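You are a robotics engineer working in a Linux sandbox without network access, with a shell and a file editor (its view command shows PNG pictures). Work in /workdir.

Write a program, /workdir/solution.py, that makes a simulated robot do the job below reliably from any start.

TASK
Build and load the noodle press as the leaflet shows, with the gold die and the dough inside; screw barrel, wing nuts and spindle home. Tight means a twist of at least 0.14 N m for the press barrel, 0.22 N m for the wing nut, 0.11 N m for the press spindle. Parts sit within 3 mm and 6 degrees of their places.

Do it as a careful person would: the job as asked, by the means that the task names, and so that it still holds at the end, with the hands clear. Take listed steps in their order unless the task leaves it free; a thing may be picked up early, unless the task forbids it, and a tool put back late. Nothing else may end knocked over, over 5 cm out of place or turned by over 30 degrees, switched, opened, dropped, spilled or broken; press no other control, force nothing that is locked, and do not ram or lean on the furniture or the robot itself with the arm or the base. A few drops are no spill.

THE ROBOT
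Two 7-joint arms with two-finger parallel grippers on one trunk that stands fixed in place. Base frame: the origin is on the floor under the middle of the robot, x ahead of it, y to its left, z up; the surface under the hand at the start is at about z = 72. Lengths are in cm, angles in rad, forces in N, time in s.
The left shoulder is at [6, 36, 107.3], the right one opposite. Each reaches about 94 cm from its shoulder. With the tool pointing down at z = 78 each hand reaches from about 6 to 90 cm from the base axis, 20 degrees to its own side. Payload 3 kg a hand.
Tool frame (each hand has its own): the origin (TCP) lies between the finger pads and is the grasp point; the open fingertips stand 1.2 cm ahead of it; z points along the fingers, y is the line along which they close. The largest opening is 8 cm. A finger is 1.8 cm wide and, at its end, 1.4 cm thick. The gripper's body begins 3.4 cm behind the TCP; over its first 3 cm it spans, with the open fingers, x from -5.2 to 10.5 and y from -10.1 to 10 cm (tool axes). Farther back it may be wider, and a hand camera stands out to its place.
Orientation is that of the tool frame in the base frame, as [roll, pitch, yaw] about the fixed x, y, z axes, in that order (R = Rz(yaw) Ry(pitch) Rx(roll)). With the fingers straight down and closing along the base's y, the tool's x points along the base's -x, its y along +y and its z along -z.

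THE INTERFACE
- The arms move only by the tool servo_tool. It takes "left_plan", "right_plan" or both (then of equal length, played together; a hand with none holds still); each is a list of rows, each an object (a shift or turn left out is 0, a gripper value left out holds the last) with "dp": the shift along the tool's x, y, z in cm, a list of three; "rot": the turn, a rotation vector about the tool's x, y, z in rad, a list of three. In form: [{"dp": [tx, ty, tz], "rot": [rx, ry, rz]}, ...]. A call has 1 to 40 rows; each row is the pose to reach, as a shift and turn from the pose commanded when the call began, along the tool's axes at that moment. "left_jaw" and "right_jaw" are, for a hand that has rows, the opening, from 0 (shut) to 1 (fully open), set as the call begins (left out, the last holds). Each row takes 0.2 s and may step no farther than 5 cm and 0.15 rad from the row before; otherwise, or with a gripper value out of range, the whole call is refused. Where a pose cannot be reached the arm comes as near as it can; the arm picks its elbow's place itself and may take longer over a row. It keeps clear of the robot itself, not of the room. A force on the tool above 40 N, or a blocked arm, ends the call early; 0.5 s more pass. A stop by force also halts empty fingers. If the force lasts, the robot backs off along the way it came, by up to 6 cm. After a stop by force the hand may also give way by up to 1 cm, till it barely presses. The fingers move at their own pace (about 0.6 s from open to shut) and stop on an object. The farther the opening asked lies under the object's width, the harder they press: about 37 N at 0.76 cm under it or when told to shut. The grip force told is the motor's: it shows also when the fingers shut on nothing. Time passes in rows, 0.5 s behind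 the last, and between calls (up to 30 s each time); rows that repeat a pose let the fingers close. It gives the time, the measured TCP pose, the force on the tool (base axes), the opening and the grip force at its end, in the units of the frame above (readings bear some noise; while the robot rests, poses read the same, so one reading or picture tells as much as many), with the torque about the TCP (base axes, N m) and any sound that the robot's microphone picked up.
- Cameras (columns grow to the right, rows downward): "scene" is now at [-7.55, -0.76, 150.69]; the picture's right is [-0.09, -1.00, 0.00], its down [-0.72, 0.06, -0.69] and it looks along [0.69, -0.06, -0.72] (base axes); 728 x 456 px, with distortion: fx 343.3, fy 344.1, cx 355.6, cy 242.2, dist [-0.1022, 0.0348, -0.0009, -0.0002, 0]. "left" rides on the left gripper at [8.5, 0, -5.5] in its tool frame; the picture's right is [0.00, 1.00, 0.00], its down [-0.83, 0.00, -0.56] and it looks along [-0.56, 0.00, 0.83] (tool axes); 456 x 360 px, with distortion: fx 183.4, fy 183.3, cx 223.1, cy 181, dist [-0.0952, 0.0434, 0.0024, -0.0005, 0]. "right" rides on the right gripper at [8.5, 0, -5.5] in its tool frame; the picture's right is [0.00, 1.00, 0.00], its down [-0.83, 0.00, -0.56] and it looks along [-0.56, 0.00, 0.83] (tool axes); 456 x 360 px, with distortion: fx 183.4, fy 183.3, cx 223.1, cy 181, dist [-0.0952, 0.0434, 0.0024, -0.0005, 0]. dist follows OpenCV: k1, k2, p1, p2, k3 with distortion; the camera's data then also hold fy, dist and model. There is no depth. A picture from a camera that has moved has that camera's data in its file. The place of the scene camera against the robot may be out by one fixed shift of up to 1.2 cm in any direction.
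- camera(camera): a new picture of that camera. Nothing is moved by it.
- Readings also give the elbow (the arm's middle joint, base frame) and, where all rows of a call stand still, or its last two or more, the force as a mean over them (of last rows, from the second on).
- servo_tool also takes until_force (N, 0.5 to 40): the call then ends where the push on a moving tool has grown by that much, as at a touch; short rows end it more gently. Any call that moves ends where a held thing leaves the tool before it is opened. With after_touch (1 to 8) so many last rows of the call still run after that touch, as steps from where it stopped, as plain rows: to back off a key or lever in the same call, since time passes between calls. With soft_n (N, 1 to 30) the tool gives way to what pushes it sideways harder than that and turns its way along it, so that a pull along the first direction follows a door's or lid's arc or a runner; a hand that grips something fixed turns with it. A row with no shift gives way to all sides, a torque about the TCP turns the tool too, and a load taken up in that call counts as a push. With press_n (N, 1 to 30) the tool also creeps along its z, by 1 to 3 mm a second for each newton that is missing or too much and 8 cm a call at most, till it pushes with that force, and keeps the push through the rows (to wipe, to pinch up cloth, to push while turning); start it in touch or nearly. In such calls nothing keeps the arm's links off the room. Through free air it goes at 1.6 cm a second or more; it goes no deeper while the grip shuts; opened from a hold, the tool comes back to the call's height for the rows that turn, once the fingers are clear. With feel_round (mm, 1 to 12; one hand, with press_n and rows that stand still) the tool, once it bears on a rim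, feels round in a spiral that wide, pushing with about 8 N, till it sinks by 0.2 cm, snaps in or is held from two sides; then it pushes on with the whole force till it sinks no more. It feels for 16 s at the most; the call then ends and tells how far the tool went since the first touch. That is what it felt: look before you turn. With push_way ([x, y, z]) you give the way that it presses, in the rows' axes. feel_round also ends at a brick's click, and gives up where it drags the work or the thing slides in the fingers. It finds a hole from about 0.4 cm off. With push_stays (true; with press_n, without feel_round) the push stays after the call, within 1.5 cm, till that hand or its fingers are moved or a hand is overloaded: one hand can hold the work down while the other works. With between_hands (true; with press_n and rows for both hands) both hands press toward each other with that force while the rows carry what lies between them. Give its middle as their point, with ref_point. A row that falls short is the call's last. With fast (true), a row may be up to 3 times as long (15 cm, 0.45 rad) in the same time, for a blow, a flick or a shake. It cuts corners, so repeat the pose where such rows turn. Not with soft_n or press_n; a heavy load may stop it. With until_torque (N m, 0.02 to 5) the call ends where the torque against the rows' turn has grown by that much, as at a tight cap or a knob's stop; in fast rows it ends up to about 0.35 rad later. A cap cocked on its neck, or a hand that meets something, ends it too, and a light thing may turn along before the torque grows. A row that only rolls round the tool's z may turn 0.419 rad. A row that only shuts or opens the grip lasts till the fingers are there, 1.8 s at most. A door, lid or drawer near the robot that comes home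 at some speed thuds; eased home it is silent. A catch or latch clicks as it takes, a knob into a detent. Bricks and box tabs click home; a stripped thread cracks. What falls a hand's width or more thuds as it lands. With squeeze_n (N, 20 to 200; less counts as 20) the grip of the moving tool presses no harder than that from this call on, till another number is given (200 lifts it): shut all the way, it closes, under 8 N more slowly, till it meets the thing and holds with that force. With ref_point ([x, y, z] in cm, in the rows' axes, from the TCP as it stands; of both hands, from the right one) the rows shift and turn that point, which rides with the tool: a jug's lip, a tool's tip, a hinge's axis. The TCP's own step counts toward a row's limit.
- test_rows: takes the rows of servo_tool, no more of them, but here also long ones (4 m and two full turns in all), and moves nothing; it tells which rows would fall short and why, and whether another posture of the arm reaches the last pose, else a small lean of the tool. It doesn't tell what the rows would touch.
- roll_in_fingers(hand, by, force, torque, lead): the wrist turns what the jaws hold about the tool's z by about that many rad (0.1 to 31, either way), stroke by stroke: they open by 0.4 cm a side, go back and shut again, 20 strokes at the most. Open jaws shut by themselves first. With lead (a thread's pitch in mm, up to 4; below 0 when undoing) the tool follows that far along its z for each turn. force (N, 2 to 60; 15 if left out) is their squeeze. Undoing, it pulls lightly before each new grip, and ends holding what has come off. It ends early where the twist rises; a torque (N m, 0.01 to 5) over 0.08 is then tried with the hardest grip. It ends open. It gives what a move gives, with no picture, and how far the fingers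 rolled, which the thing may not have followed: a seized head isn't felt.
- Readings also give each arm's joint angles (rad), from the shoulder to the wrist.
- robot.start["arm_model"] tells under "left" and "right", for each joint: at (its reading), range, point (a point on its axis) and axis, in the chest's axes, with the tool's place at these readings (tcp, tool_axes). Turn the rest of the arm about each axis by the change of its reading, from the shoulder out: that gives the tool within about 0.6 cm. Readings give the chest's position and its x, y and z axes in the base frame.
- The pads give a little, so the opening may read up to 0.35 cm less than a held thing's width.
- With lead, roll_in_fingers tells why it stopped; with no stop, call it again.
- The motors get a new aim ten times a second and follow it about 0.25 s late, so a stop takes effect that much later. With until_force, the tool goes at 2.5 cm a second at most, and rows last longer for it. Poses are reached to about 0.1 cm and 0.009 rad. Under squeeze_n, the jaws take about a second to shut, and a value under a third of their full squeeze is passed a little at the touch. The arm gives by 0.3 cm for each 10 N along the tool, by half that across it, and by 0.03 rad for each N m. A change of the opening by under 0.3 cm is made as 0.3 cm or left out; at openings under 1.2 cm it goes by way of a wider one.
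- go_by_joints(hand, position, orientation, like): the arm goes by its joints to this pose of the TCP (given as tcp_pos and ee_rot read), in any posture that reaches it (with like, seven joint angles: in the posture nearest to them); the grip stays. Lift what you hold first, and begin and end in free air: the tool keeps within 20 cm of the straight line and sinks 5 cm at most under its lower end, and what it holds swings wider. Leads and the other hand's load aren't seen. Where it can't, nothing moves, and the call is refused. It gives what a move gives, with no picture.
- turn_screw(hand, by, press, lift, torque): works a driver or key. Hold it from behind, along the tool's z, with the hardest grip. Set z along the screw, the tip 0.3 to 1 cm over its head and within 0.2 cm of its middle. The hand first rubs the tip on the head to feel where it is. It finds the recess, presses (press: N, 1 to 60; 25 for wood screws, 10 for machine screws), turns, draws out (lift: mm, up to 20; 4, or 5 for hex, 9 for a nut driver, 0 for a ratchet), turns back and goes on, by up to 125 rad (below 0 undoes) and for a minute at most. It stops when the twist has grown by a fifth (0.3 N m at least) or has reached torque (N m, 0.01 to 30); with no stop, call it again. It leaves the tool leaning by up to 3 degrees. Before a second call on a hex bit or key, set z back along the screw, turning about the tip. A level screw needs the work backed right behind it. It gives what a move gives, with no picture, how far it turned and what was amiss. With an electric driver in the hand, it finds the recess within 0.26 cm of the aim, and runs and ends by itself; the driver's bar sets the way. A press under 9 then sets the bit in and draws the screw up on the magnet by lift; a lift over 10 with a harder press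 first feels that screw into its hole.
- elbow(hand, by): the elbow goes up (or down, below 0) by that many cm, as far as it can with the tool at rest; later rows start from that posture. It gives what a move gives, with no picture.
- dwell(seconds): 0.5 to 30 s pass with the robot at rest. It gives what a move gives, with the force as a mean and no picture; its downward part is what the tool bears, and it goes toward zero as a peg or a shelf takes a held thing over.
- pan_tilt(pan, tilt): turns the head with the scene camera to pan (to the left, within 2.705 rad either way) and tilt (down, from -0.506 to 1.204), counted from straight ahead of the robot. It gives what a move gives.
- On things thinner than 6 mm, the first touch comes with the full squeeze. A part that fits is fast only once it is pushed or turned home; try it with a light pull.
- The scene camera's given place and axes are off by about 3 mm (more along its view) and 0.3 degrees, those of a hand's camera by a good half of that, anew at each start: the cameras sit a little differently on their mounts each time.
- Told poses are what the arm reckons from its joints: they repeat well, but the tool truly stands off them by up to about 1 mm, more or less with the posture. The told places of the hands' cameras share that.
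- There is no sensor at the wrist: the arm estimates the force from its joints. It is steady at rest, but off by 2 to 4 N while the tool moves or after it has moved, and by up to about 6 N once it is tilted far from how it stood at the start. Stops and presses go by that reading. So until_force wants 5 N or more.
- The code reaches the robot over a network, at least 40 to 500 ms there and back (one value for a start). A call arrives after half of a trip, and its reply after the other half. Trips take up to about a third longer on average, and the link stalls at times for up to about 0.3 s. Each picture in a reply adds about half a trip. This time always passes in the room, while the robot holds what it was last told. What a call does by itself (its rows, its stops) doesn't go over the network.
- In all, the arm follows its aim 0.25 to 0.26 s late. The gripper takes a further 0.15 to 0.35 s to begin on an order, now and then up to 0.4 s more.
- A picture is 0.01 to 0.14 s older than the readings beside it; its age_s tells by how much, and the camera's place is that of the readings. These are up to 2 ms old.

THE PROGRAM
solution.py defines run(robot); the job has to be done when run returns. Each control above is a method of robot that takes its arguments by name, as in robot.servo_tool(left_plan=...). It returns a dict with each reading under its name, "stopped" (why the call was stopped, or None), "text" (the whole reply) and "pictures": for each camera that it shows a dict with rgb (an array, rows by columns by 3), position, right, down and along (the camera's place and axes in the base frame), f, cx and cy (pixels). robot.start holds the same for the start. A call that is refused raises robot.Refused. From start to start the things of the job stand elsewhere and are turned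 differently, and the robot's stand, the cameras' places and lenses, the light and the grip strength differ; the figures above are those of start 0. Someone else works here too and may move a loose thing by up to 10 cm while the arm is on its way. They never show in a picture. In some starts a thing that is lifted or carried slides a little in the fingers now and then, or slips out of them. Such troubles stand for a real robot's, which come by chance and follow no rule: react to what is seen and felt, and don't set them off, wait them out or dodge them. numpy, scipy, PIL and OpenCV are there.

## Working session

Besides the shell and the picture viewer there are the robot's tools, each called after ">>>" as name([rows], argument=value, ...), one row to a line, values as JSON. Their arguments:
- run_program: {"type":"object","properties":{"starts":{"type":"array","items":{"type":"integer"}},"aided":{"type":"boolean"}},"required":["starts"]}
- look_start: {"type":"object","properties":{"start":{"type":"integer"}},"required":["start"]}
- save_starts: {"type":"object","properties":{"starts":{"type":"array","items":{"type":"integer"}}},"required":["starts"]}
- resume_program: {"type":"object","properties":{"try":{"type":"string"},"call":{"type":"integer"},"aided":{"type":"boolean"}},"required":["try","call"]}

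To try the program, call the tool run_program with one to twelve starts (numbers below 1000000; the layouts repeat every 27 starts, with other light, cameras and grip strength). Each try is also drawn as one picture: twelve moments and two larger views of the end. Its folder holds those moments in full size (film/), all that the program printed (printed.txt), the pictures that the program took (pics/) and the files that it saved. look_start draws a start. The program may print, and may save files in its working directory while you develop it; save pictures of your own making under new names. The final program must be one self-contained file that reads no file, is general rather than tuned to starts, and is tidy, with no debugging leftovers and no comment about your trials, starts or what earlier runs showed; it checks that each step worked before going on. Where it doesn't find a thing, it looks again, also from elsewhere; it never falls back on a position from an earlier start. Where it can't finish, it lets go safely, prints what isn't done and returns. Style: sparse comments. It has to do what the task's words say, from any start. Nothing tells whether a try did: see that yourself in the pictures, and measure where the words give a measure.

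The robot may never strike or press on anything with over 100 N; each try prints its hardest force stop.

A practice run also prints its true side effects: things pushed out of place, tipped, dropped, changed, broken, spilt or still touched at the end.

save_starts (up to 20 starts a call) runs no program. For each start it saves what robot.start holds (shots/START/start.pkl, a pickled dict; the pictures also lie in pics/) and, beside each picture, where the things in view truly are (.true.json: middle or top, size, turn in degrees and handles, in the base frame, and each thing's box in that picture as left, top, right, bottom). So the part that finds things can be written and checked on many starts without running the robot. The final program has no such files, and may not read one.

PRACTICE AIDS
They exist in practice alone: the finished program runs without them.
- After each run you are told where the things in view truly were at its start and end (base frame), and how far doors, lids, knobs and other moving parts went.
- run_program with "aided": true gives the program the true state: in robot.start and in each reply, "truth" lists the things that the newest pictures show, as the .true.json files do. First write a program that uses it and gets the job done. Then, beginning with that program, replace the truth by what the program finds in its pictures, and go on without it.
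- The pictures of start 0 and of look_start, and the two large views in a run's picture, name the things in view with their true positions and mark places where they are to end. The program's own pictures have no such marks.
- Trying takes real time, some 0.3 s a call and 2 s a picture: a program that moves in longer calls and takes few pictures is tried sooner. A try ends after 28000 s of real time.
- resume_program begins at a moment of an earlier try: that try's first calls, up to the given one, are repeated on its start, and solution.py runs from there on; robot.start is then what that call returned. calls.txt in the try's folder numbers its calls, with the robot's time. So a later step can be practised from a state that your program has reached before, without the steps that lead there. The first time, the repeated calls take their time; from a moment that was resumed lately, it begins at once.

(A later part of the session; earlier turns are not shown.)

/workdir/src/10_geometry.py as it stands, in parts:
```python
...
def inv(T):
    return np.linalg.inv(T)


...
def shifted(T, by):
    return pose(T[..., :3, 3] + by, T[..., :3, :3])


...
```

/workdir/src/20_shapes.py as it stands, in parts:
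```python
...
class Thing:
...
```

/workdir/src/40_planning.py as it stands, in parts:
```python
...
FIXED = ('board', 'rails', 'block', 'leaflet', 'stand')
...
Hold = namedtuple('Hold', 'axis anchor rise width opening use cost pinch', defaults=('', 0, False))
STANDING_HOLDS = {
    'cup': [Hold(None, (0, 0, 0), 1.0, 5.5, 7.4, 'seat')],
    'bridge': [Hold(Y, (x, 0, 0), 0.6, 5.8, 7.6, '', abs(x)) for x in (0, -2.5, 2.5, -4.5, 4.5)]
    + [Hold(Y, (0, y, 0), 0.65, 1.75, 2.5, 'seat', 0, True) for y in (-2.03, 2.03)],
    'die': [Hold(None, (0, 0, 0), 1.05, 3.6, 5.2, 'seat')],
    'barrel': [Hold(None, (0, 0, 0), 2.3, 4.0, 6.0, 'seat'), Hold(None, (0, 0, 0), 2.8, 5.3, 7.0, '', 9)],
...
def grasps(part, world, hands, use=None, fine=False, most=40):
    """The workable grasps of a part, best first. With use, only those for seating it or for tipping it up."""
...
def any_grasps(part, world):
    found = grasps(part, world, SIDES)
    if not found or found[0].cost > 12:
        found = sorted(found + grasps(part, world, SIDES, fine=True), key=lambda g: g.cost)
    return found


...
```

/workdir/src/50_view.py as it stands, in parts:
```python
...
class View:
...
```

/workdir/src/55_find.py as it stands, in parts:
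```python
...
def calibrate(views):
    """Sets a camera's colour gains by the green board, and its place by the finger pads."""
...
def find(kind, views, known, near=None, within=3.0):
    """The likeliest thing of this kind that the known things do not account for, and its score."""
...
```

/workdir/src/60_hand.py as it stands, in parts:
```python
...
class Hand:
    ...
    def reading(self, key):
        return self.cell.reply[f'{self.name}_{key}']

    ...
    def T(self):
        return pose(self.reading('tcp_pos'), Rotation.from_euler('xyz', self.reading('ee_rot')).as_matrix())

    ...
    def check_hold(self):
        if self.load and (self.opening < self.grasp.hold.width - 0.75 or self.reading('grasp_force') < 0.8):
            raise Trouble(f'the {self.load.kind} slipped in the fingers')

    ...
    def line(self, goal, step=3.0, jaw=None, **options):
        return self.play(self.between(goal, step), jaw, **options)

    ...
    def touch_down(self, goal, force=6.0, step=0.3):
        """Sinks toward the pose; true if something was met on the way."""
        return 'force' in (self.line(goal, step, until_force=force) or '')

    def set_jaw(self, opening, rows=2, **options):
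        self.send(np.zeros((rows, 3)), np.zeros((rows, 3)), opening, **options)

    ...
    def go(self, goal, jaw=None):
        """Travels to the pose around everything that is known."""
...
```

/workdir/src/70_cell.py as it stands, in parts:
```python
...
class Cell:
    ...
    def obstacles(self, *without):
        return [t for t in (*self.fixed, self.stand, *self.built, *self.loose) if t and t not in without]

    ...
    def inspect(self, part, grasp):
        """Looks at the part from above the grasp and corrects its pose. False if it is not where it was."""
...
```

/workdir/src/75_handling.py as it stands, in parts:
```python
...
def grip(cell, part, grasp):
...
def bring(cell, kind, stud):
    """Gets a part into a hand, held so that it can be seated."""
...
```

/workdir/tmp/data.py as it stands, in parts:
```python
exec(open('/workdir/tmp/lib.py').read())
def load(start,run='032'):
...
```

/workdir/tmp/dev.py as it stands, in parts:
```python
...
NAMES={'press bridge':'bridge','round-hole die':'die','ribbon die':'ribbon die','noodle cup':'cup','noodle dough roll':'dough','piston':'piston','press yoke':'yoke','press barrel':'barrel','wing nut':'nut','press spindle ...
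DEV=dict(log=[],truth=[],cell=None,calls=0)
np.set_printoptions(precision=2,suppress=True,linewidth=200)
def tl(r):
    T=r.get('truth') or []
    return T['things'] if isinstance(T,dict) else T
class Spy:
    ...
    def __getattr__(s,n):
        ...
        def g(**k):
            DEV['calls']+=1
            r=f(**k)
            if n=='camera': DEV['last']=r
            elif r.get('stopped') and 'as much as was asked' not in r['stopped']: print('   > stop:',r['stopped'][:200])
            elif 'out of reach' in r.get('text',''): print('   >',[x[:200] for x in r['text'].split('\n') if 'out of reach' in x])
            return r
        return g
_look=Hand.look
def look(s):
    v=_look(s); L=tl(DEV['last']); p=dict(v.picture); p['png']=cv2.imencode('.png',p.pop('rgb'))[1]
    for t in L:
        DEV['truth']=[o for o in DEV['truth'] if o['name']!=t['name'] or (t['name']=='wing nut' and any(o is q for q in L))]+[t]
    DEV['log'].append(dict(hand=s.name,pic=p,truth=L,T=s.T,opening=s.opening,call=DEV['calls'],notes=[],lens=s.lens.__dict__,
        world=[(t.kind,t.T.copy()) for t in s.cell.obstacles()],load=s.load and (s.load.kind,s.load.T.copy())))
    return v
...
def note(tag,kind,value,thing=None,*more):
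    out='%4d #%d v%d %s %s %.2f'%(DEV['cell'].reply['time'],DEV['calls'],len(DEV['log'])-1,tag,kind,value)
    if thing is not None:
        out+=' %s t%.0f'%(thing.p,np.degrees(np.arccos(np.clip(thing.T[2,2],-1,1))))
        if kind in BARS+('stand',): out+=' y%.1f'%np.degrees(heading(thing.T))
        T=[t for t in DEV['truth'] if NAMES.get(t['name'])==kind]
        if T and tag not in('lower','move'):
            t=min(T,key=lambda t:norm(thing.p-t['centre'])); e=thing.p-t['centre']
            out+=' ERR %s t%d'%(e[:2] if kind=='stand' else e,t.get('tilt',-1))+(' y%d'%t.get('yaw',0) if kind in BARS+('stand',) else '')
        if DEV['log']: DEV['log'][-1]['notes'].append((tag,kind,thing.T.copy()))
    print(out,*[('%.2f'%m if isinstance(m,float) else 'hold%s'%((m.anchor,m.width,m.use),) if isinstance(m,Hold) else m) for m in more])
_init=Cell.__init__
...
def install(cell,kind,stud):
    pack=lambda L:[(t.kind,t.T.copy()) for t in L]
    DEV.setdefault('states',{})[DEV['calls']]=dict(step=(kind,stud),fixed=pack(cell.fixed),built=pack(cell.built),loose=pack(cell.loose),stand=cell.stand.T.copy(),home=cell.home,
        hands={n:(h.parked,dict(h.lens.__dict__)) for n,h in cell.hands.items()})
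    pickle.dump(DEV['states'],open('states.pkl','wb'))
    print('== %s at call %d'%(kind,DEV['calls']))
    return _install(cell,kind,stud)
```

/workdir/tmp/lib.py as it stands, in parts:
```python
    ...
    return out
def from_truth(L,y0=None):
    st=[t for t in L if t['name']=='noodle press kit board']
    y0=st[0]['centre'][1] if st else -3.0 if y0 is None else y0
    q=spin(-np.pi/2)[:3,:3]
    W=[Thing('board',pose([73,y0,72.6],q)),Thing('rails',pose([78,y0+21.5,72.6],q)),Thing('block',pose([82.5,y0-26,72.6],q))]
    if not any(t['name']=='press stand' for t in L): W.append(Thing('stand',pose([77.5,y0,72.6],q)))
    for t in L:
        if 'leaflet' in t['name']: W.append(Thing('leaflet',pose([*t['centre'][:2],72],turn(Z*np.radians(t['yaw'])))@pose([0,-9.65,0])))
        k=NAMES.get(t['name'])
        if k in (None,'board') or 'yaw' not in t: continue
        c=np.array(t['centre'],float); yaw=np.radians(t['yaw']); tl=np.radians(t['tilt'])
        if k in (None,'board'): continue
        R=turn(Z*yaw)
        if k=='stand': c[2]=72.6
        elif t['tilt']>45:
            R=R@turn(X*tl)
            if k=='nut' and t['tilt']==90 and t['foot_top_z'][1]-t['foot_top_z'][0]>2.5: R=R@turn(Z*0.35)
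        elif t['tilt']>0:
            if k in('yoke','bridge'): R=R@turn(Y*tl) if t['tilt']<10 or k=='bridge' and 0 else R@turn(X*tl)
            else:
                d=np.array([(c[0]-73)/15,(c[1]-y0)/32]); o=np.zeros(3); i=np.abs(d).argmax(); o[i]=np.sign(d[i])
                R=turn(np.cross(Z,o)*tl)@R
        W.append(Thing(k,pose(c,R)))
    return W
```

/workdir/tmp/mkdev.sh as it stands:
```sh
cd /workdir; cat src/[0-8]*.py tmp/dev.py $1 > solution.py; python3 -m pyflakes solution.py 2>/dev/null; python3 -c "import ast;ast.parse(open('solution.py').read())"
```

View /workdir/tmp/v.png

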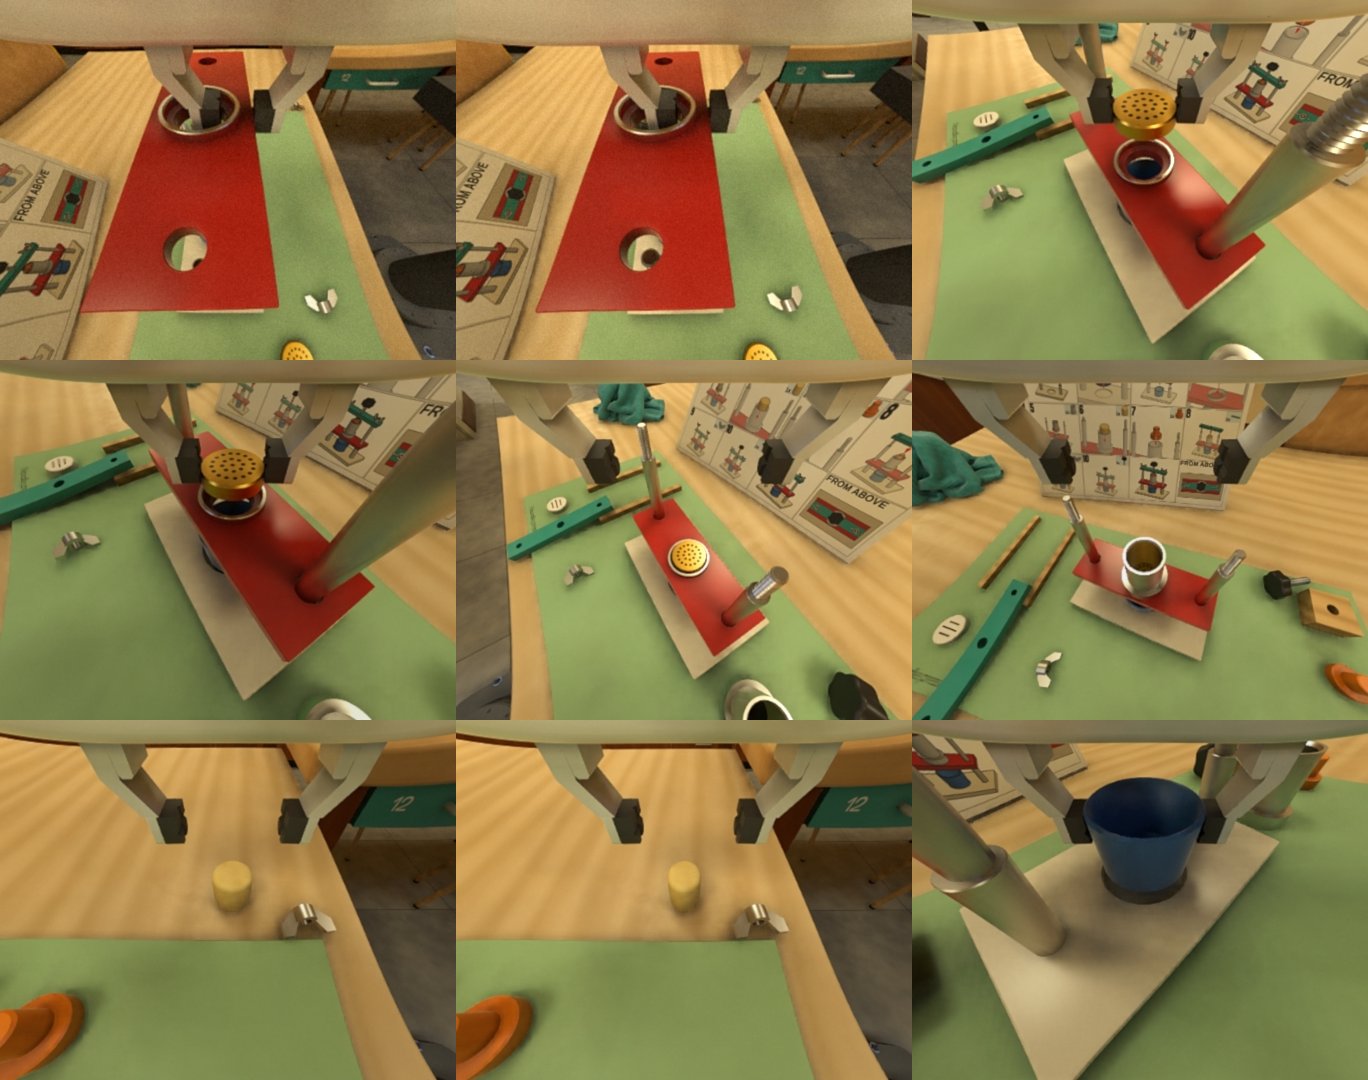

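```bash
cd /workdir && python3 - <<'P'
p='tmp/dev.py'; s=open(p).read()
s=s.replace("DEV=dict(log=[]","_print=print\n_LOG=open('log.txt','w')\ndef log(*a): _print(*a,file=_LOG,flush=True)\ndef print(*a): log('!!',*a); _print(*a)\nDEV=dict(log=[]")
s=s.replace("print('   > stop","log('   > stop").replace("print('   >',[","log('   >',[").replace("    print(out,*","    log(out,*").replace("print('== ","log('== ")
s=s.replace("            return r\n","            if 'heard' in r.get('text',''): log('   >',[x[:100] for x in r['text'].split('\\n') if 'heard' in x])\n            return r\n")
open(p,'w').write(s)
lib=open('tmp/lib.py').read()
open('tmp/truthcell.py','w').write(lib[lib.index('def from_truth'):]+'''
def truth_cell(robot):
    cell=Cell(robot); L=list(tl(robot.start))
    for n,h in cell.hands.items():
        calibrate([View(robot.start['pictures'][n],h.T,h.opening,h.lens)])
    W=from_truth(L); DEV['truth']=L
    cell.fixed=[t for t in W if t.kind in FIXED[:4]]; cell.stand=[t for t in W if t.kind=='stand'][0]; cell.home=cell.stand.p.copy()
    cell.loose=[t for t in W if t.kind not in FIXED]
    return cell
''')
P
cat tmp/truthcell.py - > tmp/x.py <<'E'
def _run(robot):
    cell=truth_cell(robot)
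    k=int(abs(cell.reply['right_tcp_pos'][0])*100)%6
    for f in (dough_test,die_test,spindle_test):
        try: f(cell,k)
        except Trouble as e:
            print(f.__name__,e)
            for h in cell.hands.values():
                if not h.parked: h.load=None; h.line(shifted(h.T,6*Z),jaw=6)
def first(cell,kind): return [t for t in cell.loose if t.kind==kind][0]
def dough_test(cell,k):
    part=first(cell,'dough'); g=any_grasps(part,cell.obstacles(part))[0]; cell.inspect(part,g); g=any_grasps(part,cell.obstacles(part))[0]
    h=cell.hands[g.hand]; h.go(shifted(g.T,5*Z),g.opening); h.touch_down(g.T,8,.4)
    stop=[1,1.5,2,3,4,5][k]; step=[.06,.05][k%2]
    h.set_jaw(3.6,2,squeeze_n=20 if k%2 else 200)
    for w in np.arange(3.05,2.4,-step):
        h.set_jaw(w+0.4,2); o=h.opening; h.set_jaw(w,3); a=(h.opening,h.reading('grasp_force')); h.set_jaw(None,1)
        log('dough cmd %.2f from %.2f ->'%(w,o),a,h.opening,h.reading('grasp_force'))
        if h.reading('grasp_force')>=stop: break
    print('dough k',k,'stop',stop,'end',h.opening,h.reading('grasp_force'))
    h.look(); T=h.T
    for d in ([0,0,4],[-4,0,16],[-4,12,16],[0,0,4]):
        h.line(shifted(T,np.array(d)),4); h.look(); note('carry','dough',h.opening,Thing('dough',h.T@inv(T)@part.T),h.reading('grasp_force'))
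    h.line(shifted(T,0.1*Z),1); h.set_jaw(5); h.line(shifted(T,5*Z)); h.look()
def die_test(cell,k):
    part=first(cell,'die')
    for rise,sq in [(1.05,200),(1.05,20),(0.95,200),(0.95,20),(1.15,20)]:
        STANDING_HOLDS['die']=[Hold(None,(0,0,0),rise,3.6,5.2,'seat')]
        global FULL_GRIP; FULL_GRIP=sq
        g=any_grasps(part,cell.obstacles(part))[0]; h=cell.hands[g.hand]; h.go(shifted(g.T,5*Z),g.opening)
        part.T=find('die',[h.look()],cell.obstacles(part),part.p)[0].T; g=grasps(part,cell.obstacles(part),[g.hand])[0]
        try:
            grip(cell,part,g); h.line(shifted(h.T,4*Z)); h.look(); note('die','die',rise,h.held,sq,h.opening); h.check_hold()
            h.line(shifted(g.T,0.1*Z),2)
        except Trouble as e: print('die',rise,sq,e)
        h.load=None; h.set_jaw(5.2); h.line(shifted(g.T,5*Z))
        if part not in cell.loose: cell.loose.append(part)
    FULL_GRIP=200
def spindle_test(cell,k):
    h=bring(cell,'spindle',0); h.look(); note('end','spindle',h.opening,h.held)
E
bash tmp/mkdev.sh tmp/x.py
```

```text
(no output)
```

>>> run_program(starts=[17,6,14,16,18,22,1,9], aided=true)

```text
start 17: the program ran to its end; ended at 227 s after 153 calls; force stops 0; side effects: noodle dough broken; picture: runs/034_start17/film.png
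truly, at the start (base frame, cm): press bridge middle [82.0, 13.5, 74.6], turned -90.0 degrees; round-hole die middle [66.4, 3.2, 73.1], turned 54.0 degrees; noodle cup middle [64.1, -31.0, 74.4], turned -99.0 degrees; noodle dough roll middle [60.8, -15.8, 74.2], turned 168.0 degrees; piston middle [75.7, -26.9, 74.1], turned 135.0 degrees; press yoke middle [64.2, 11.2, 73.2], turned 1.0 degrees; press barrel middle [69.4, -39.5, 75.5], turned 27.0 degrees; wing nut middle [67.8, -8.6, 73.4], turned -56.0 degrees; wing nut middle [76.6, -32.4, 73.4], turned 150.0 degrees; press spindle middle [85.9, -29.4, 74.5], turned 179.0 degrees; ribbon die middle [64.0, 17.0, 73.1], turned -90.0 degrees; noodle press kit board middle [73.0, -8.0, 73.7], turned -90.0 degrees; press stand middle [77.5, -8.0, 81.7], turned -90.0 degrees
truly, at the end (base frame, cm): press bridge middle [82.0, 13.5, 74.6], turned -90.0 degrees; round-hole die middle [66.4, 3.0, 73.1], turned 54.0 degrees; noodle cup middle [64.1, -31.0, 74.4], turned -99.0 degrees; noodle dough roll middle [62.1, -21.7, 74.2], turned 168.0 degrees; piston middle [75.7, -26.9, 74.1], turned 135.0 degrees; press yoke middle [64.2, 11.2, 73.2], turned 1.0 degrees; press barrel middle [69.4, -39.5, 75.5], turned 27.0 degrees; wing nut middle [67.9, -8.8, 73.4], turned -56.0 degrees; wing nut middle [76.9, -32.5, 73.4], turned 150.0 degrees; press spindle middle [82.5, -34.0, 75.9], turned 147.0 degrees; press stand middle [77.5, -8.0, 81.7], turned -90.0 degrees; noodle press kit board middle [73.0, -8.0, 73.7], turned -90.0 degrees; noodle press leaflet middle [105.9, 1.5, 85.3], turned -80.0 degrees
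dough k 5 stop 5 end 2.44 0.9
spindle_test the spindle slipped in the fingers

start 6: the program ran to its end; ended at 218 s after 128 calls; force stops 0; side effects: noodle spindle is still touched; picture: runs/034_start6/film.png
truly, at the start (base frame, cm): press bridge middle [82.0, 18.5, 74.6], turned -90.0 degrees; round-hole die middle [68.6, 11.6, 73.1], turned -84.0 degrees; noodle cup middle [66.7, -18.4, 74.4], turned 114.0 degrees; noodle dough roll middle [64.6, -38.9, 73.6], turned -96.0 degrees; piston middle [74.7, -29.7, 74.1], turned -58.0 degrees; press yoke middle [64.2, 15.6, 73.8], turned -180.0 degrees; press barrel middle [75.5, -18.2, 75.5], turned -142.0 degrees; wing nut middle [64.0, 5.9, 73.4], turned 12.0 degrees; wing nut middle [59.2, -36.3, 72.8], turned -173.0 degrees; press spindle middle [85.5, -24.4, 74.5], turned -155.0 degrees; ribbon die middle [64.0, 22.0, 73.1], turned -90.0 degrees; noodle press kit board middle [73.0, -3.0, 73.7], turned -90.0 degrees; press stand middle [77.5, -3.0, 81.7], turned -90.0 degrees
truly, at the end (base frame, cm): press bridge middle [82.0, 18.5, 74.6], turned -90.0 degrees; round-hole die middle [64.0, 10.2, 73.1], turned -84.0 degrees; noodle cup middle [66.7, -18.4, 74.4], turned 114.0 degrees; noodle dough roll middle [64.6, -39.0, 73.6], turned -90.0 degrees; piston middle [74.7, -29.7, 74.1], turned -59.0 degrees; press yoke middle [64.1, 15.6, 73.8], turned -180.0 degrees; press barrel middle [75.5, -18.2, 75.5], turned -142.0 degrees; wing nut middle [64.3, 6.0, 73.4], turned 13.0 degrees; wing nut middle [59.2, -36.3, 72.8], turned -173.0 degrees; press spindle middle [82.5, -29.0, 80.4], turned 117.0 degrees; press stand middle [77.5, -3.0, 81.7], turned -90.0 degrees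; noodle press kit board middle [73.0, -3.0, 73.7], turned -90.0 degrees; noodle press leaflet middle [105.7, 8.7, 85.3], turned -79.0 degrees
dough k 2 stop 2 end 2.81 2.4

start 14: the program ran to its end; ended at 248 s after 195 calls; force stops 0; side effects: noodle spindle is still touched; picture: runs/034_start14/film.png
truly, at the start (base frame, cm): press bridge middle [82.0, 18.5, 74.6], turned -90.0 degrees; round-hole die middle [62.8, 6.8, 73.1], turned 60.0 degrees; noodle cup middle [58.2, -35.9, 74.3], turned -144.0 degrees; noodle dough roll middle [74.1, -31.7, 74.2], turned -74.0 degrees; piston middle [63.3, -20.6, 74.1], turned 68.0 degrees; press yoke middle [73.0, 18.5, 74.4], turned -90.0 degrees; press barrel middle [71.0, -25.3, 75.5], turned 10.0 degrees; wing nut middle [67.4, -0.4, 73.4], turned 39.0 degrees; wing nut middle [56.4, -11.0, 72.8], turned 143.0 degrees; press spindle middle [91.0, -35.6, 73.9], turned 161.0 degrees; ribbon die middle [64.0, 22.0, 73.1], turned -90.0 degrees; noodle press kit board middle [73.0, -3.0, 73.7], turned -90.0 degrees; press stand middle [77.5, -3.0, 81.7], turned -90.0 degrees
truly, at the end (base frame, cm): press bridge middle [82.0, 18.5, 74.6], turned -90.0 degrees; round-hole die middle [62.9, 6.7, 73.1], turned 58.0 degrees; noodle cup middle [58.2, -36.0, 74.3], turned -144.0 degrees; noodle dough roll middle [74.1, -31.7, 74.2], turned -73.0 degrees; piston middle [63.3, -20.6, 74.1], turned 68.0 degrees; press yoke middle [73.0, 18.5, 74.4], turned -90.0 degrees; press barrel middle [71.0, -25.3, 75.5], turned 10.0 degrees; wing nut middle [67.6, -0.2, 73.4], turned 39.0 degrees; wing nut middle [56.4, -11.0, 72.8], turned 143.0 degrees; press spindle middle [82.4, -29.0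, 80.4], turned 150.0 degrees; press stand middle [77.5, -3.0, 81.7], turned -90.0 degrees; noodle press kit board middle [73.0, -3.0, 73.7], turned -90.0 degrees; noodle press leaflet middle [100.4, -4.7, 85.3], turned -88.0 degrees
dough k 3 stop 3 end 2.55 3.2

start 16: the program ran to its end; ended at 218 s after 132 calls; force stops 0; side effects: noodle spindle is still touched; picture: runs/034_start16/film.png
truly, at the start (base frame, cm): press bridge middle [82.0, 13.5, 74.6], turned -90.0 degrees; round-hole die middle [64.0, 9.0, 73.1], turned -90.0 degrees; noodle cup middle [64.8, -37.9, 74.4], turned -3.0 degrees; noodle dough roll middle [67.9, -16.2, 74.2], turned 104.0 degrees; piston middle [74.8, -32.7, 74.1], turned -163.0 degrees; press yoke middle [73.0, 13.5, 74.4], turned -90.0 degrees; press barrel middle [80.1, -39.4, 75.5], turned -177.0 degrees; wing nut middle [69.3, 7.1, 73.4], turned -88.0 degrees; wing nut middle [69.3, -23.4, 73.4], turned 53.0 degrees; press spindle middle [88.8, -43.4, 73.9], turned 33.0 degrees; ribbon die middle [64.0, 17.0, 73.1], turned -90.0 degrees; press stand middle [77.5, -8.0, 81.7], turned -90.0 degrees; noodle press kit board middle [73.0, -8.0, 73.7], turned -90.0 degrees
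truly, at the end (base frame, cm): press bridge middle [82.0, 13.5, 74.6], turned -90.0 degrees; round-hole die middle [64.2, 9.3, 73.1], turned -90.0 degrees; noodle cup middle [64.8, -37.9, 74.4], turned -3.0 degrees; noodle dough roll middle [68.0, -16.0, 74.2], turned 110.0 degrees; piston middle [74.8, -32.7, 74.1], turned -163.0 degrees; press yoke middle [73.0, 13.5, 74.4], turned -90.0 degrees; press barrel middle [80.1, -39.4, 75.5], turned -177.0 degrees; wing nut middle [69.3, 6.8, 73.4], turned -88.0 degrees; wing nut middle [69.5, -23.1, 73.4], turned 53.0 degrees; press spindle middle [82.5, -34.0, 80.4], turned 106.0 degrees; press stand middle [77.5, -8.0, 81.7], turned -90.0 degrees; noodle press kit board middle [73.0, -8.0, 73.7], turned -90.0 degrees; noodle press leaflet middle [105.9, -5.2, 85.3], turned -82.0 degrees
dough k 1 stop 1.5 end 2.81 1.5
die 0.95 200 the die slipped in the fingers

start 18: the program ran to its end; ended at 209 s after 145 calls; force stops 0; side effects: noodle dough broken; noodle spindle is still touched; picture: runs/034_start18/film.png
truly, at the start (base frame, cm): press bridge middle [82.0, 18.5, 74.6], turned -90.0 degrees; round-hole die middle [64.0, 0.6, 73.1], turned -58.0 degrees; noodle cup middle [68.2, -30.2, 74.4], turned -10.0 degrees; noodle dough roll middle [65.5, -22.6, 74.2], turned -33.0 degrees; piston middle [86.7, -36.1, 73.8], turned -15.0 degrees; press yoke middle [73.0, 18.5, 74.4], turned -90.0 degrees; press barrel middle [86.1, -20.7, 75.5], turned -18.0 degrees; wing nut middle [68.1, 9.2, 73.4], turned -91.0 degrees; wing nut middle [56.1, -22.4, 72.7], turned -132.0 degrees; press spindle middle [76.5, -34.3, 74.5], turned -138.0 degrees; ribbon die middle [64.0, 22.0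, 73.1], turned -90.0 degrees; noodle press kit board middle [73.0, -3.0, 73.7], turned -90.0 degrees; press stand middle [77.5, -3.0, 81.7], turned -90.0 degrees
truly, at the end (base frame, cm): press bridge middle [82.0, 18.5, 74.6], turned -90.0 degrees; round-hole die middle [63.9, 0.7, 73.1], turned -57.0 degrees; noodle cup middle [68.2, -30.2, 74.4], turned -10.0 degrees; noodle dough roll middle [65.4, -22.7, 74.2], turned -31.0 degrees; piston middle [86.7, -36.1, 73.8], turned -15.0 degrees; press yoke middle [73.0, 18.5, 74.4], turned -90.0 degrees; press barrel middle [86.1, -20.7, 75.5], turned -18.0 degrees; wing nut middle [68.1, 9.5, 73.4], turned -91.0 degrees; wing nut middle [56.1, -22.4, 72.7], turned -132.0 degrees; press spindle middle [82.5, -29.0, 80.4], turned 121.0 degrees; press stand middle [77.5, -3.0, 81.7], turned -90.0 degrees; noodle press kit board middle [73.0, -3.0, 73.7], turned -90.0 degrees; noodle press leaflet middle [103.4, -3.9, 85.3], turned -83.0 degrees
dough k 1 stop 1.5 end 2.43 2.0

start 22: the program ran to its end; ended at 281 s after 207 calls; force stops 0; side effects: noodle dough broken; picture: runs/034_start22/film.png
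truly, at the start (base frame, cm): press bridge middle [82.0, 23.5, 74.6], turned -90.0 degrees; round-hole die middle [63.2, 16.0, 73.1], turned 163.0 degrees; noodle cup middle [78.8, -31.6, 74.2], turned 162.0 degrees; noodle dough roll middle [59.3, -11.9, 74.2], turned 120.0 degrees; piston middle [61.4, -28.1, 74.1], turned -97.0 degrees; press yoke middle [64.2, 23.2, 73.2], turned 172.0 degrees; press barrel middle [69.7, -17.9, 75.5], turned -153.0 degrees; wing nut middle [69.4, 8.0, 73.4], turned 92.0 degrees; wing nut middle [66.1, -8.2, 73.4], turned 74.0 degrees; press spindle middle [88.4, -26.2, 74.5], turned -96.0 degrees; ribbon die middle [64.0, 27.0, 73.1], turned -90.0 degrees; noodle press kit board middle [73.0, 2.0, 73.7], turned -90.0 degrees; press stand middle [77.5, 2.0, 81.7], turned -90.0 degrees
truly, at the end (base frame, cm): press bridge middle [82.0, 23.5, 74.6], turned -90.0 degrees; round-hole die middle [63.4, 16.0, 73.1], turned 163.0 degrees; noodle cup middle [78.8, -31.6, 74.2], turned 162.0 degrees; noodle dough roll middle [59.2, -11.9, 74.2], turned 110.0 degrees; piston middle [61.4, -28.1, 74.1], turned -97.0 degrees; press yoke middle [64.2, 23.2, 73.2], turned 172.0 degrees; press barrel middle [69.7, -17.9, 75.5], turned -154.0 degrees; wing nut middle [69.4, 7.7, 73.4], turned 92.0 degrees; wing nut middle [66.1, -7.9, 73.4], turned 75.0 degrees; press spindle middle [62.9, -19.8, 74.5], turned -82.0 degrees; noodle press kit board middle [73.0, 2.0, 73.7], turned -90.0 degrees; press stand middle [77.5, 2.0, 81.7], turned -90.0 degrees; ribbon die middle [64.0, 27.0, 73.1], turned -90.0 degrees
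dough k 4 stop 4 end 2.47 1.3
spindle_test the spindle could not be taken the right way

start 1: the program ran to its end; ended at 173 s after 132 calls; force stops 0; side effects: noodle dough broken; noodle spindle is still touched; picture: runs/034_start1/film.png
truly, at the start (base frame, cm): press bridge middle [82.0, 18.5, 74.6], turned -90.0 degrees; round-hole die middle [66.6, 6.4, 73.1], turned 66.0 degrees; noodle cup middle [59.2, -29.9, 74.4], turned 147.0 degrees; noodle dough roll middle [56.1, -14.4, 73.6], turned -68.0 degrees; piston middle [58.8, -8.0, 74.1], turned -18.0 degrees; press yoke middle [64.4, 17.5, 73.8], turned -130.0 degrees; press barrel middle [86.7, -35.8, 75.3], turned 136.0 degrees; wing nut middle [88.9, 6.3, 72.8], turned -2.0 degrees; wing nut middle [68.1, -7.5, 73.4], turned -172.0 degrees; press spindle middle [72.4, -33.4, 74.5], turned 154.0 degrees; ribbon die middle [63.2, 22.8, 73.1], turned -92.0 degrees; press stand middle [77.5, -3.0, 81.7], turned -90.0 degrees; noodle press kit board middle [73.0, -3.0, 73.7], turned -90.0 degrees
truly, at the end (base frame, cm): press bridge middle [82.0, 18.5, 74.6], turned -90.0 degrees; round-hole die middle [66.8, 6.9, 73.1], turned 65.0 degrees; noodle cup middle [59.2, -29.9, 74.4], turned 147.0 degrees; noodle dough roll middle [56.1, -14.2, 73.6], turned -70.0 degrees; piston middle [58.8, -8.0, 74.1], turned -18.0 degrees; press yoke middle [64.4, 17.5, 73.8], turned -130.0 degrees; press barrel middle [86.7, -35.8, 75.3], turned 136.0 degrees; wing nut middle [88.9, 6.3, 72.8], turned -2.0 degrees; wing nut middle [68.4, -7.4, 73.4], turned -173.0 degrees; press spindle middle [82.5, -29.0, 80.4], turned 113.0 degrees; press stand middle [77.5, -3.0, 81.7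], turned -90.0 degrees; noodle press kit board middle [73.0, -3.0, 73.7], turned -90.0 degrees; noodle press leaflet middle [109.0, -2.5, 85.3], turned -82.0 degrees; ribbon die middle [63.2, 22.8, 73.1], turned -92.0 degrees
dough k 4 stop 4 end 2.4 1.2

start 9: the program ran to its end; ended at 296 s after 165 calls; force stops 0; side effects: noodle spindle is still touched; picture: runs/034_start9/film.png
truly, at the start (base frame, cm): press bridge middle [83.0, 17.1, 74.6], turned 148.0 degrees; round-hole die middle [68.7, 12.0, 73.1], turned -113.0 degrees; noodle cup middle [60.3, -9.6, 74.4], turned -107.0 degrees; noodle dough roll middle [58.4, -31.0, 74.2], turned 105.0 degrees; piston middle [67.7, -13.9, 74.1], turned 123.0 degrees; press yoke middle [65.4, 16.1, 73.9], turned 89.0 degrees; press barrel middle [89.4, -34.1, 75.2], turned -178.0 degrees; wing nut middle [71.4, 18.5, 73.4], turned 82.0 degrees; wing nut middle [72.3, -31.1, 73.4], turned 49.0 degrees; press spindle middle [79.9, -38.2, 73.9], turned 16.0 degrees; ribbon die middle [64.0, 22.0, 73.1], turned -90.0 degrees; noodle press kit board middle [73.0, -3.0, 73.7], turned -90.0 degrees; press stand middle [77.5, -3.0, 81.7], turned -90.0 degrees
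truly, at the end (base frame, cm): press bridge middle [83.0, 17.1, 74.6], turned 148.0 degrees; round-hole die middle [68.8, 11.7, 73.1], turned -112.0 degrees; noodle cup middle [60.3, -9.6, 74.4], turned -107.0 degrees; noodle dough roll middle [58.2, -31.0, 74.2], turned 106.0 degrees; piston middle [67.7, -13.9, 74.1], turned 123.0 degrees; press yoke middle [65.3, 16.1, 73.9], turned 89.0 degrees; press barrel middle [89.4, -34.1, 75.2], turned -178.0 degrees; wing nut middle [71.4, 18.2, 73.4], turned 82.0 degrees; wing nut middle [72.4, -30.9, 73.4], turned 50.0 degrees; press spindle middle [82.3, -29.0, 80.4], turned 74.0 degrees; press stand middle [77.5, -3.0, 81.7], turned -90.0 degrees; noodle press kit board middle [73.0, -3.0, 73.7], turned -90.0 degrees; noodle press leaflet middle [108.6, -2.8, 85.3], turned -90.0 degrees
truly, parts that move: pasta roller crank turns from 0 (shut) to 360 (open) degrees: -0 at the start, -0 to -0 on the way, -0 at the end
dough k 1 stop 1.5 end 2.68 2.0
```

```bash
cd /workdir; for s in 17 6 14 16 18 22 1 9; do echo "--- $s"; grep -E '^dough cmd' runs/034_start$s/log.txt | sed -E 's/dough cmd //; s/from [0-9.]+ -> //; s/\) [0-9.]+ /)/' | tr '\n' ';' ; echo; grep -E 'carry|heard' runs/034_start$s/log.txt | sed -E 's/.*carry dough //; s/\[[^]]*\] t0 ERR//' | tr '\n' ';'; echo;  grep -E ' die die|grip die' runs/034_start$s/log.txt | sed -E 's/.* die die //; s/\[[^]]*\] t[0-9]+ ERR//; s/.*grip die/g/' | tr '\n' ';'; echo; done
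```

```text
--- 17
3.05 (3.05, 0.1)0.1;3.00 (2.97, 0.2)0.3;2.95 (2.97, 0.2)0.1;2.90 (2.88, 0.7)1.0;2.85 (2.69, 1.7)1.4;2.80 (2.8, 0.8)1.2;2.75 (2.74, 1.4)1.2;2.70 (2.63, 2.1)2.3;2.65 (2.04, 12.9)0.0;2.60 (2.58, 0.8)0.7;2.55 (2.58, 0.6)0.5;2.50 (2.52, 0.4)0.6;2.45 (2.44, 0.7)0.9;
2.44  [ 0.06 -0.1   0.03] t0 1.00;2.44  [ 0.04 -0.12  0.  ] t0 1.50;2.44  [ 0.16 -0.13 -0.01] t0 1.30;2.44 [ 60.74 -15.76  78.31] t1 ERR [0.04 0.04 0.11] t0 1.10;
g 3.47 36.70 [ 0.05  0.06 -0.12];1.05  [-0.02 -0.02 -0.04] t0 200 3.47;g 3.50 17.90 [ 0.03  0.06 -0.13];1.05  [ 0.08 -0.   -0.01] t0 20 3.50;g 3.47 36.50 [-0.05  0.01  0.02];0.95  [ 0.06 -0.12  0.04] t0 200 3.47;g 3.50 17.80 [-0.05  0.04  0.02];0.95  [ 0.03 -0.01 -0.01] t0 20 3.50;g 3.47 17.70 [ 0.06 -0.05  0.03];1.15  [ 0.07 -0.12 -0.02] t0 20 3.47;
--- 6
3.05 (2.99, 0.1)0.1;2.99 (2.99, 0.0)0.0;2.93 (2.9, 0.5)0.4;2.87 (2.96, 0.0)0.1;2.81 (2.81, 1.5)2.4;
2.78  [-0.04  0.04  0.04] t0 1.90;2.78  [-0.03  0.1   0.14] t0 1.40;2.81  [0.01 0.1  0.27] t0 1.70;2.81  [0.04 0.08 0.35] t0 2.30;
g 3.45 42.00 [ 0.01 -0.01 -0.29];1.05  [-0.12 -0.31 -0.03] t0 200 3.45;g 3.51 20.00 [ 0.04  0.05 -0.25];1.05  [ 0.07 -0.23  0.01] t0 20 3.51;g 3.45 42.00 [ 0.05 -0.01  0.02];0.95  [-0.08 -0.23 -0.07] t0 200 3.45;g 3.51 20.00 [ 0.08 -0.03 -0.01];0.95  [-0.09 -0.22 -0.08] t0 20 3.51;g 3.48 20.00 [0.   0.12 0.02];1.15  [-0.01 -0.02 -0.02] t0 20 3.48;
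--- 14
3.05 (2.99, 0.0)0.0;3.00 (2.99, 0.0)0.0;2.95 (2.99, 0.1)0.1;2.90 (2.91, 0.8)0.8;2.85 (2.83, 0.6)0.8;2.80 (2.68, 1.6)1.1;2.75 (2.55, 4.2)0.3;2.70 (2.73, 1.5)1.2;2.65 (2.7, 1.8)1.7;2.60 (2.65, 2.2)2.0;2.55 (2.63, 2.5)1.8;2.50 (2.55, 3.1)3.2;
2.55  [-0.15  0.08 -0.04] t0 3.30;2.55  [-0.14  0.12  0.01] t0 3.50;2.55  [-0.15  0.11  0.06] t0 3.10;2.55 [ 74.07 -31.51  78.26] t1 ERR [-0.13  0.09  0.06] t1 3.10;
g 3.48 29.00 [-0.02  0.04 -0.27];1.05  [-0.18  0.08  0.05] t0 200 3.48;g 3.51 17.20 [-0.09  0.02 -0.26];1.05  [-0.19  0.08  0.  ] t0 20 3.51;g 3.46 28.70 [0.03 0.04 0.04];0.95  [-0.13  0.07 -0.  ] t0 200 3.46;g 3.46 17.30 [-0.04 -0.05  0.07];0.95  [-0.18  0.13 -0.01] t0 20 3.46;g 3.46 16.70 [-0.03  0.04  0.06];1.15  [-0.26  0.17  0.02] t0 20 3.46;
--- 16
3.05 (3.0, 0.1)0.0;3.00 (3.0, 0.0)0.0;2.95 (2.93, 1.0)0.5;2.90 (2.93, 0.2)0.3;2.85 (2.85, 0.9)0.7;2.80 (2.81, 1.6)1.5;
2.77  [-0.   -0.01  0.04] t0 1.20;2.77  [-0.12  0.02  0.1 ] t0 0.80;2.89  [-0.05 -0.08  1.62] t0 0.50;2.77  [-0.08 -0.02  1.63] t0 1.20;
g 3.50 37.10 [-0.01  0.08 -0.03];1.05  [ 0.01  0.06 -0.04] t0 200 3.50;g 3.53 17.10 [-0.02 -0.03 -0.04];1.05  [ 0.01  0.08 -0.05] t0 20 3.53;g 3.50 37.00 [-0.01  0.02 -0.04];0.95  [-0.    0.11  8.52] t0 200 0.00;g 3.53 17.60 [-0.06 -0.09 -0.05];0.95  [ 0.01  0.07 -0.04] t0 20 3.53;g 3.50 18.30 [-0.01 -0.03  0.07];1.15  [-0.02  0.   -0.05] t0 20 3.50;
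--- 18
3.05 (3.12, 0.2)0.0;3.00 (3.02, 0.1)0.0;2.95 (2.93, 0.1)0.6;2.90 (2.94, 0.3)0.6;2.85 (2.82, 0.1)0.1;2.80 (2.82, 0.0)0.2;2.75 (2.72, 0.0)0.1;2.70 (2.72, 0.1)0.1;2.65 (2.62, 1.0)0.8;2.60 (2.43, 1.6)2.0;
2.43  [-0.03 -0.08  0.03] t0 2.00;2.43  [ 0.06 -0.03 -0.03] t0 1.80;2.43  [ 0.14 -0.05  0.08] t0 2.20;2.43  [ 0.03 -0.03 -0.  ] t0 1.60;
g 3.46 39.40 [-0.01  0.01 -0.25];1.05  [ 0.04 -0.12 -0.01] t0 200 3.46;g 3.50 19.40 [-0.    0.05 -0.24];1.05  [ 0.02 -0.06 -0.  ] t0 20 3.50;g 3.42 39.80 [ 0.04 -0.04 -0.01];0.95  [ 0.03 -0.05  0.01] t0 200 3.42;g 3.47 19.10 [-0.03  0.   -0.04];0.95  [-0.   -0.12  0.02] t0 20 3.47;g 3.47 19.80 [ 0.1  -0.07  0.02];1.15  [-0.07 -0.11 -0.12] t0 20 3.47;
--- 22
3.05 (2.99, 0.0)0.0;2.99 (2.99, 0.0)0.1;2.93 (2.92, 0.0)0.8;2.87 (2.87, 0.8)1.1;2.81 (2.81, 1.3)1.0;2.75 (2.67, 1.9)1.3;2.69 (2.74, 2.1)1.7;2.63 (2.7, 2.0)1.9;2.57 (2.58, 2.3)2.5;2.51 (2.06, 13.8)0.2;2.45 (2.47, 1.7)1.3;
2.45  [-0.03  0.01 -0.01] t0 0.90;2.47  [0.02 0.03 0.12] t0 1.10;2.48  [0.04 0.1  0.39] t1 2.30;2.48  [0.06 0.08 0.41] t1 2.50;
g 3.49 26.50 [ 0.05 -0.   -0.18];1.05  [-0.03  0.1  -0.01] t0 200 3.49;g 3.50 18.00 [ 0.03 -0.   -0.19];1.05  [-0.12 -0.   -0.03] t0 20 3.50;g 3.47 25.50 [-0.01  0.11 -0.02];0.95  [-0.08  0.1   0.01] t0 200 3.47;g 3.50 18.40 [-0.06 -0.01  0.1 ];0.95  [-0.06  0.12 -0.01] t0 20 3.50;g 3.47 18.10 [-0.12 -0.02 -0.04];1.15  [-0.07 -0.01  0.01] t0 20 3.47;
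--- 1
3.05 (3.0, 0.1)0.2;2.99 (3.0, 0.0)0.0;2.93 (2.92, 0.5)0.1;2.87 (2.92, 0.0)0.0;2.81 (2.84, 1.3)0.6;2.75 (2.76, 1.3)1.6;2.69 (2.72, 1.6)2.8;2.63 (2.72, 2.6)3.5;2.57 (2.52, 2.4)2.4;2.51 (2.48, 3.8)3.7;2.45 (2.4, 0.0)1.2;
2.48  [ 0.06 -0.03  0.  ] t0 2.00;2.48  [ 0.    0.04 -0.03] t0 1.50;2.48  [-0.01 -0.02  0.01] t0 2.50;2.48  [ 0.03 -0.03  0.05] t0 1.30;
g 3.48 35.80 [ 0.05 -0.04 -0.12];1.05  [ 0.01 -0.    0.03] t0 200 3.48;g 3.52 17.60 [ 0.05  0.02 -0.13];1.05  [ 0.02  0.01 -0.01] t0 20 3.52;g 3.48 36.40 [ 0.09  0.04 -0.01];0.95  [-0.02 -0.01 -0.02] t0 200 3.48;g 3.52 17.20 [0.04 0.01 0.06];0.95  [-0.04  0.05 -0.01] t0 20 3.52;g 3.52 17.20 [ 0.05 -0.03 -0.02];1.15  [-0.07  0.03 -0.05] t0 20 3.52;
--- 9
3.05 (2.99, 0.0)0.0;3.00 (2.99, 0.1)0.0;2.95 (2.99, 0.1)0.0;2.90 (2.91, 0.8)1.0;2.85 (2.83, 1.5)0.2;2.80 (2.68, 1.5)2.0;
2.68  [ 0.1   0.06 -0.02] t0 1.80;2.68  [ 0.01  0.06 -0.01] t0 1.40;2.68  [ 0.04  0.14 -0.03] t0 1.40;2.68  [ 0.08  0.07 -0.03] t0 1.80;
g 3.51 35.60 [ 0.05 -0.1  -0.16];1.05  [-0.02  0.06 -0.  ] t0 200 3.51;g 3.51 20.60 [-0.01 -0.03 -0.16];1.05  [-0.09  0.03  0.01] t0 20 3.51;g 3.51 35.10 [-0.03 -0.07  0.02];0.95  [-0.07  0.   -0.03] t0 200 3.51;g 3.51 20.50 [ 0.04 -0.09 -0.01];0.95  [-0.1  -0.01 -0.1 ] t0 20 3.51;g 3.48 20.90 [0.04 0.02 0.01];1.15  [-0.07  0.01  0.01] t0 20 3.48;
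```

```bash
cd /workdir && for s in 17 14 18 22 9; do echo "--- $s"; grep -E '^dough cmd|> stop' runs/034_start$s/log.txt | head -16 | sed -E 's/dough cmd //; s/stopped in //; s/the commanded.*//' | cut -c1-90; done
```

```text
--- 17
3.05 from 3.56 -> (3.05, 0.1) 3.05 0.1
3.00 from 3.36 -> (2.97, 0.2) 2.97 0.3
2.95 from 3.36 -> (2.97, 0.2) 2.97 0.1
2.90 from 3.25 -> (2.88, 0.7) 2.88 1.0
2.85 from 3.28 -> (2.69, 1.7) 2.69 1.4
2.80 from 3.19 -> (2.8, 0.8) 2.8 1.2
2.75 from 3.11 -> (2.74, 1.4) 2.74 1.2
   > stop: row 2 (right hand): the held thing left the tool; 
2.70 from 3.14 -> (2.63, 2.1) 2.63 2.3
   > stop: row 3 (right hand): the held thing left the tool; 
2.65 from 3.05 -> (2.04, 12.9) 2.66 0.0
2.60 from 2.94 -> (2.58, 0.8) 2.58 0.7
2.55 from 2.97 -> (2.58, 0.6) 2.58 0.5
2.50 from 2.88 -> (2.52, 0.4) 2.52 0.6
   > stop: row 3 (right hand): the held thing left the tool; 
2.45 from 2.80 -> (2.44, 0.7) 2.44 0.9
--- 14
3.05 from 3.59 -> (2.99, 0.0) 2.99 0.0
3.00 from 3.41 -> (2.99, 0.0) 2.99 0.0
2.95 from 3.41 -> (2.99, 0.1) 2.99 0.1
2.90 from 3.30 -> (2.91, 0.8) 2.91 0.8
2.85 from 3.22 -> (2.83, 0.6) 2.83 0.8
2.80 from 3.25 -> (2.68, 1.6) 2.68 1.1
   > stop: row 3 (right hand): the held thing left the tool; 
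2.75 from 3.17 -> (2.55, 4.2) 2.78 0.3
2.70 from 3.09 -> (2.73, 1.5) 2.73 1.2
2.65 from 3.04 -> (2.7, 1.8) 2.68 1.7
2.60 from 2.99 -> (2.65, 2.2) 2.65 2.0
2.55 from 2.96 -> (2.63, 2.5) 2.63 1.8
2.50 from 2.94 -> (2.55, 3.1) 2.55 3.2
--- 18
3.05 from 3.62 -> (3.12, 0.2) 3.12 0.0
3.00 from 3.42 -> (3.02, 0.1) 3.02 0.0
2.95 from 3.33 -> (2.93, 0.1) 2.93 0.6
2.90 from 3.33 -> (2.94, 0.3) 2.94 0.6
2.85 from 3.25 -> (2.82, 0.1) 2.82 0.1
2.80 from 3.22 -> (2.82, 0.0) 2.82 0.2
2.75 from 3.12 -> (2.72, 0.0) 2.72 0.1
2.70 from 3.12 -> (2.72, 0.1) 2.72 0.1
2.65 from 3.02 -> (2.62, 1.0) 2.62 0.8
2.60 from 3.02 -> (2.43, 1.6) 2.43 2.0
--- 22
3.05 from 3.60 -> (2.99, 0.0) 2.99 0.0
2.99 from 3.40 -> (2.99, 0.0) 2.99 0.1
2.93 from 3.30 -> (2.92, 0.0) 2.92 0.8
2.87 from 3.23 -> (2.87, 0.8) 2.87 1.1
2.81 from 3.16 -> (2.81, 1.3) 2.81 1.0
2.75 from 3.20 -> (2.67, 1.9) 2.69 1.3
2.69 from 3.08 -> (2.74, 2.1) 2.74 1.7
2.63 from 3.03 -> (2.7, 2.0) 2.69 1.9
2.57 from 2.99 -> (2.58, 2.3) 2.58 2.5
   > stop: row 3 (right hand): the held thing left the tool; 
2.51 from 2.89 -> (2.06, 13.8) 2.48 0.2
2.45 from 2.81 -> (2.47, 1.7) 2.47 1.3
--- 9
3.05 from 3.59 -> (2.99, 0.0) 2.99 0.0
3.00 from 3.41 -> (2.99, 0.1) 2.99 0.0
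2.95 from 3.41 -> (2.99, 0.1) 2.99 0.0
2.90 from 3.30 -> (2.91, 0.8) 2.91 1.0
2.85 from 3.22 -> (2.83, 1.5) 2.83 0.2
2.80 from 3.25 -> (2.68, 1.5) 2.68 2.0
```

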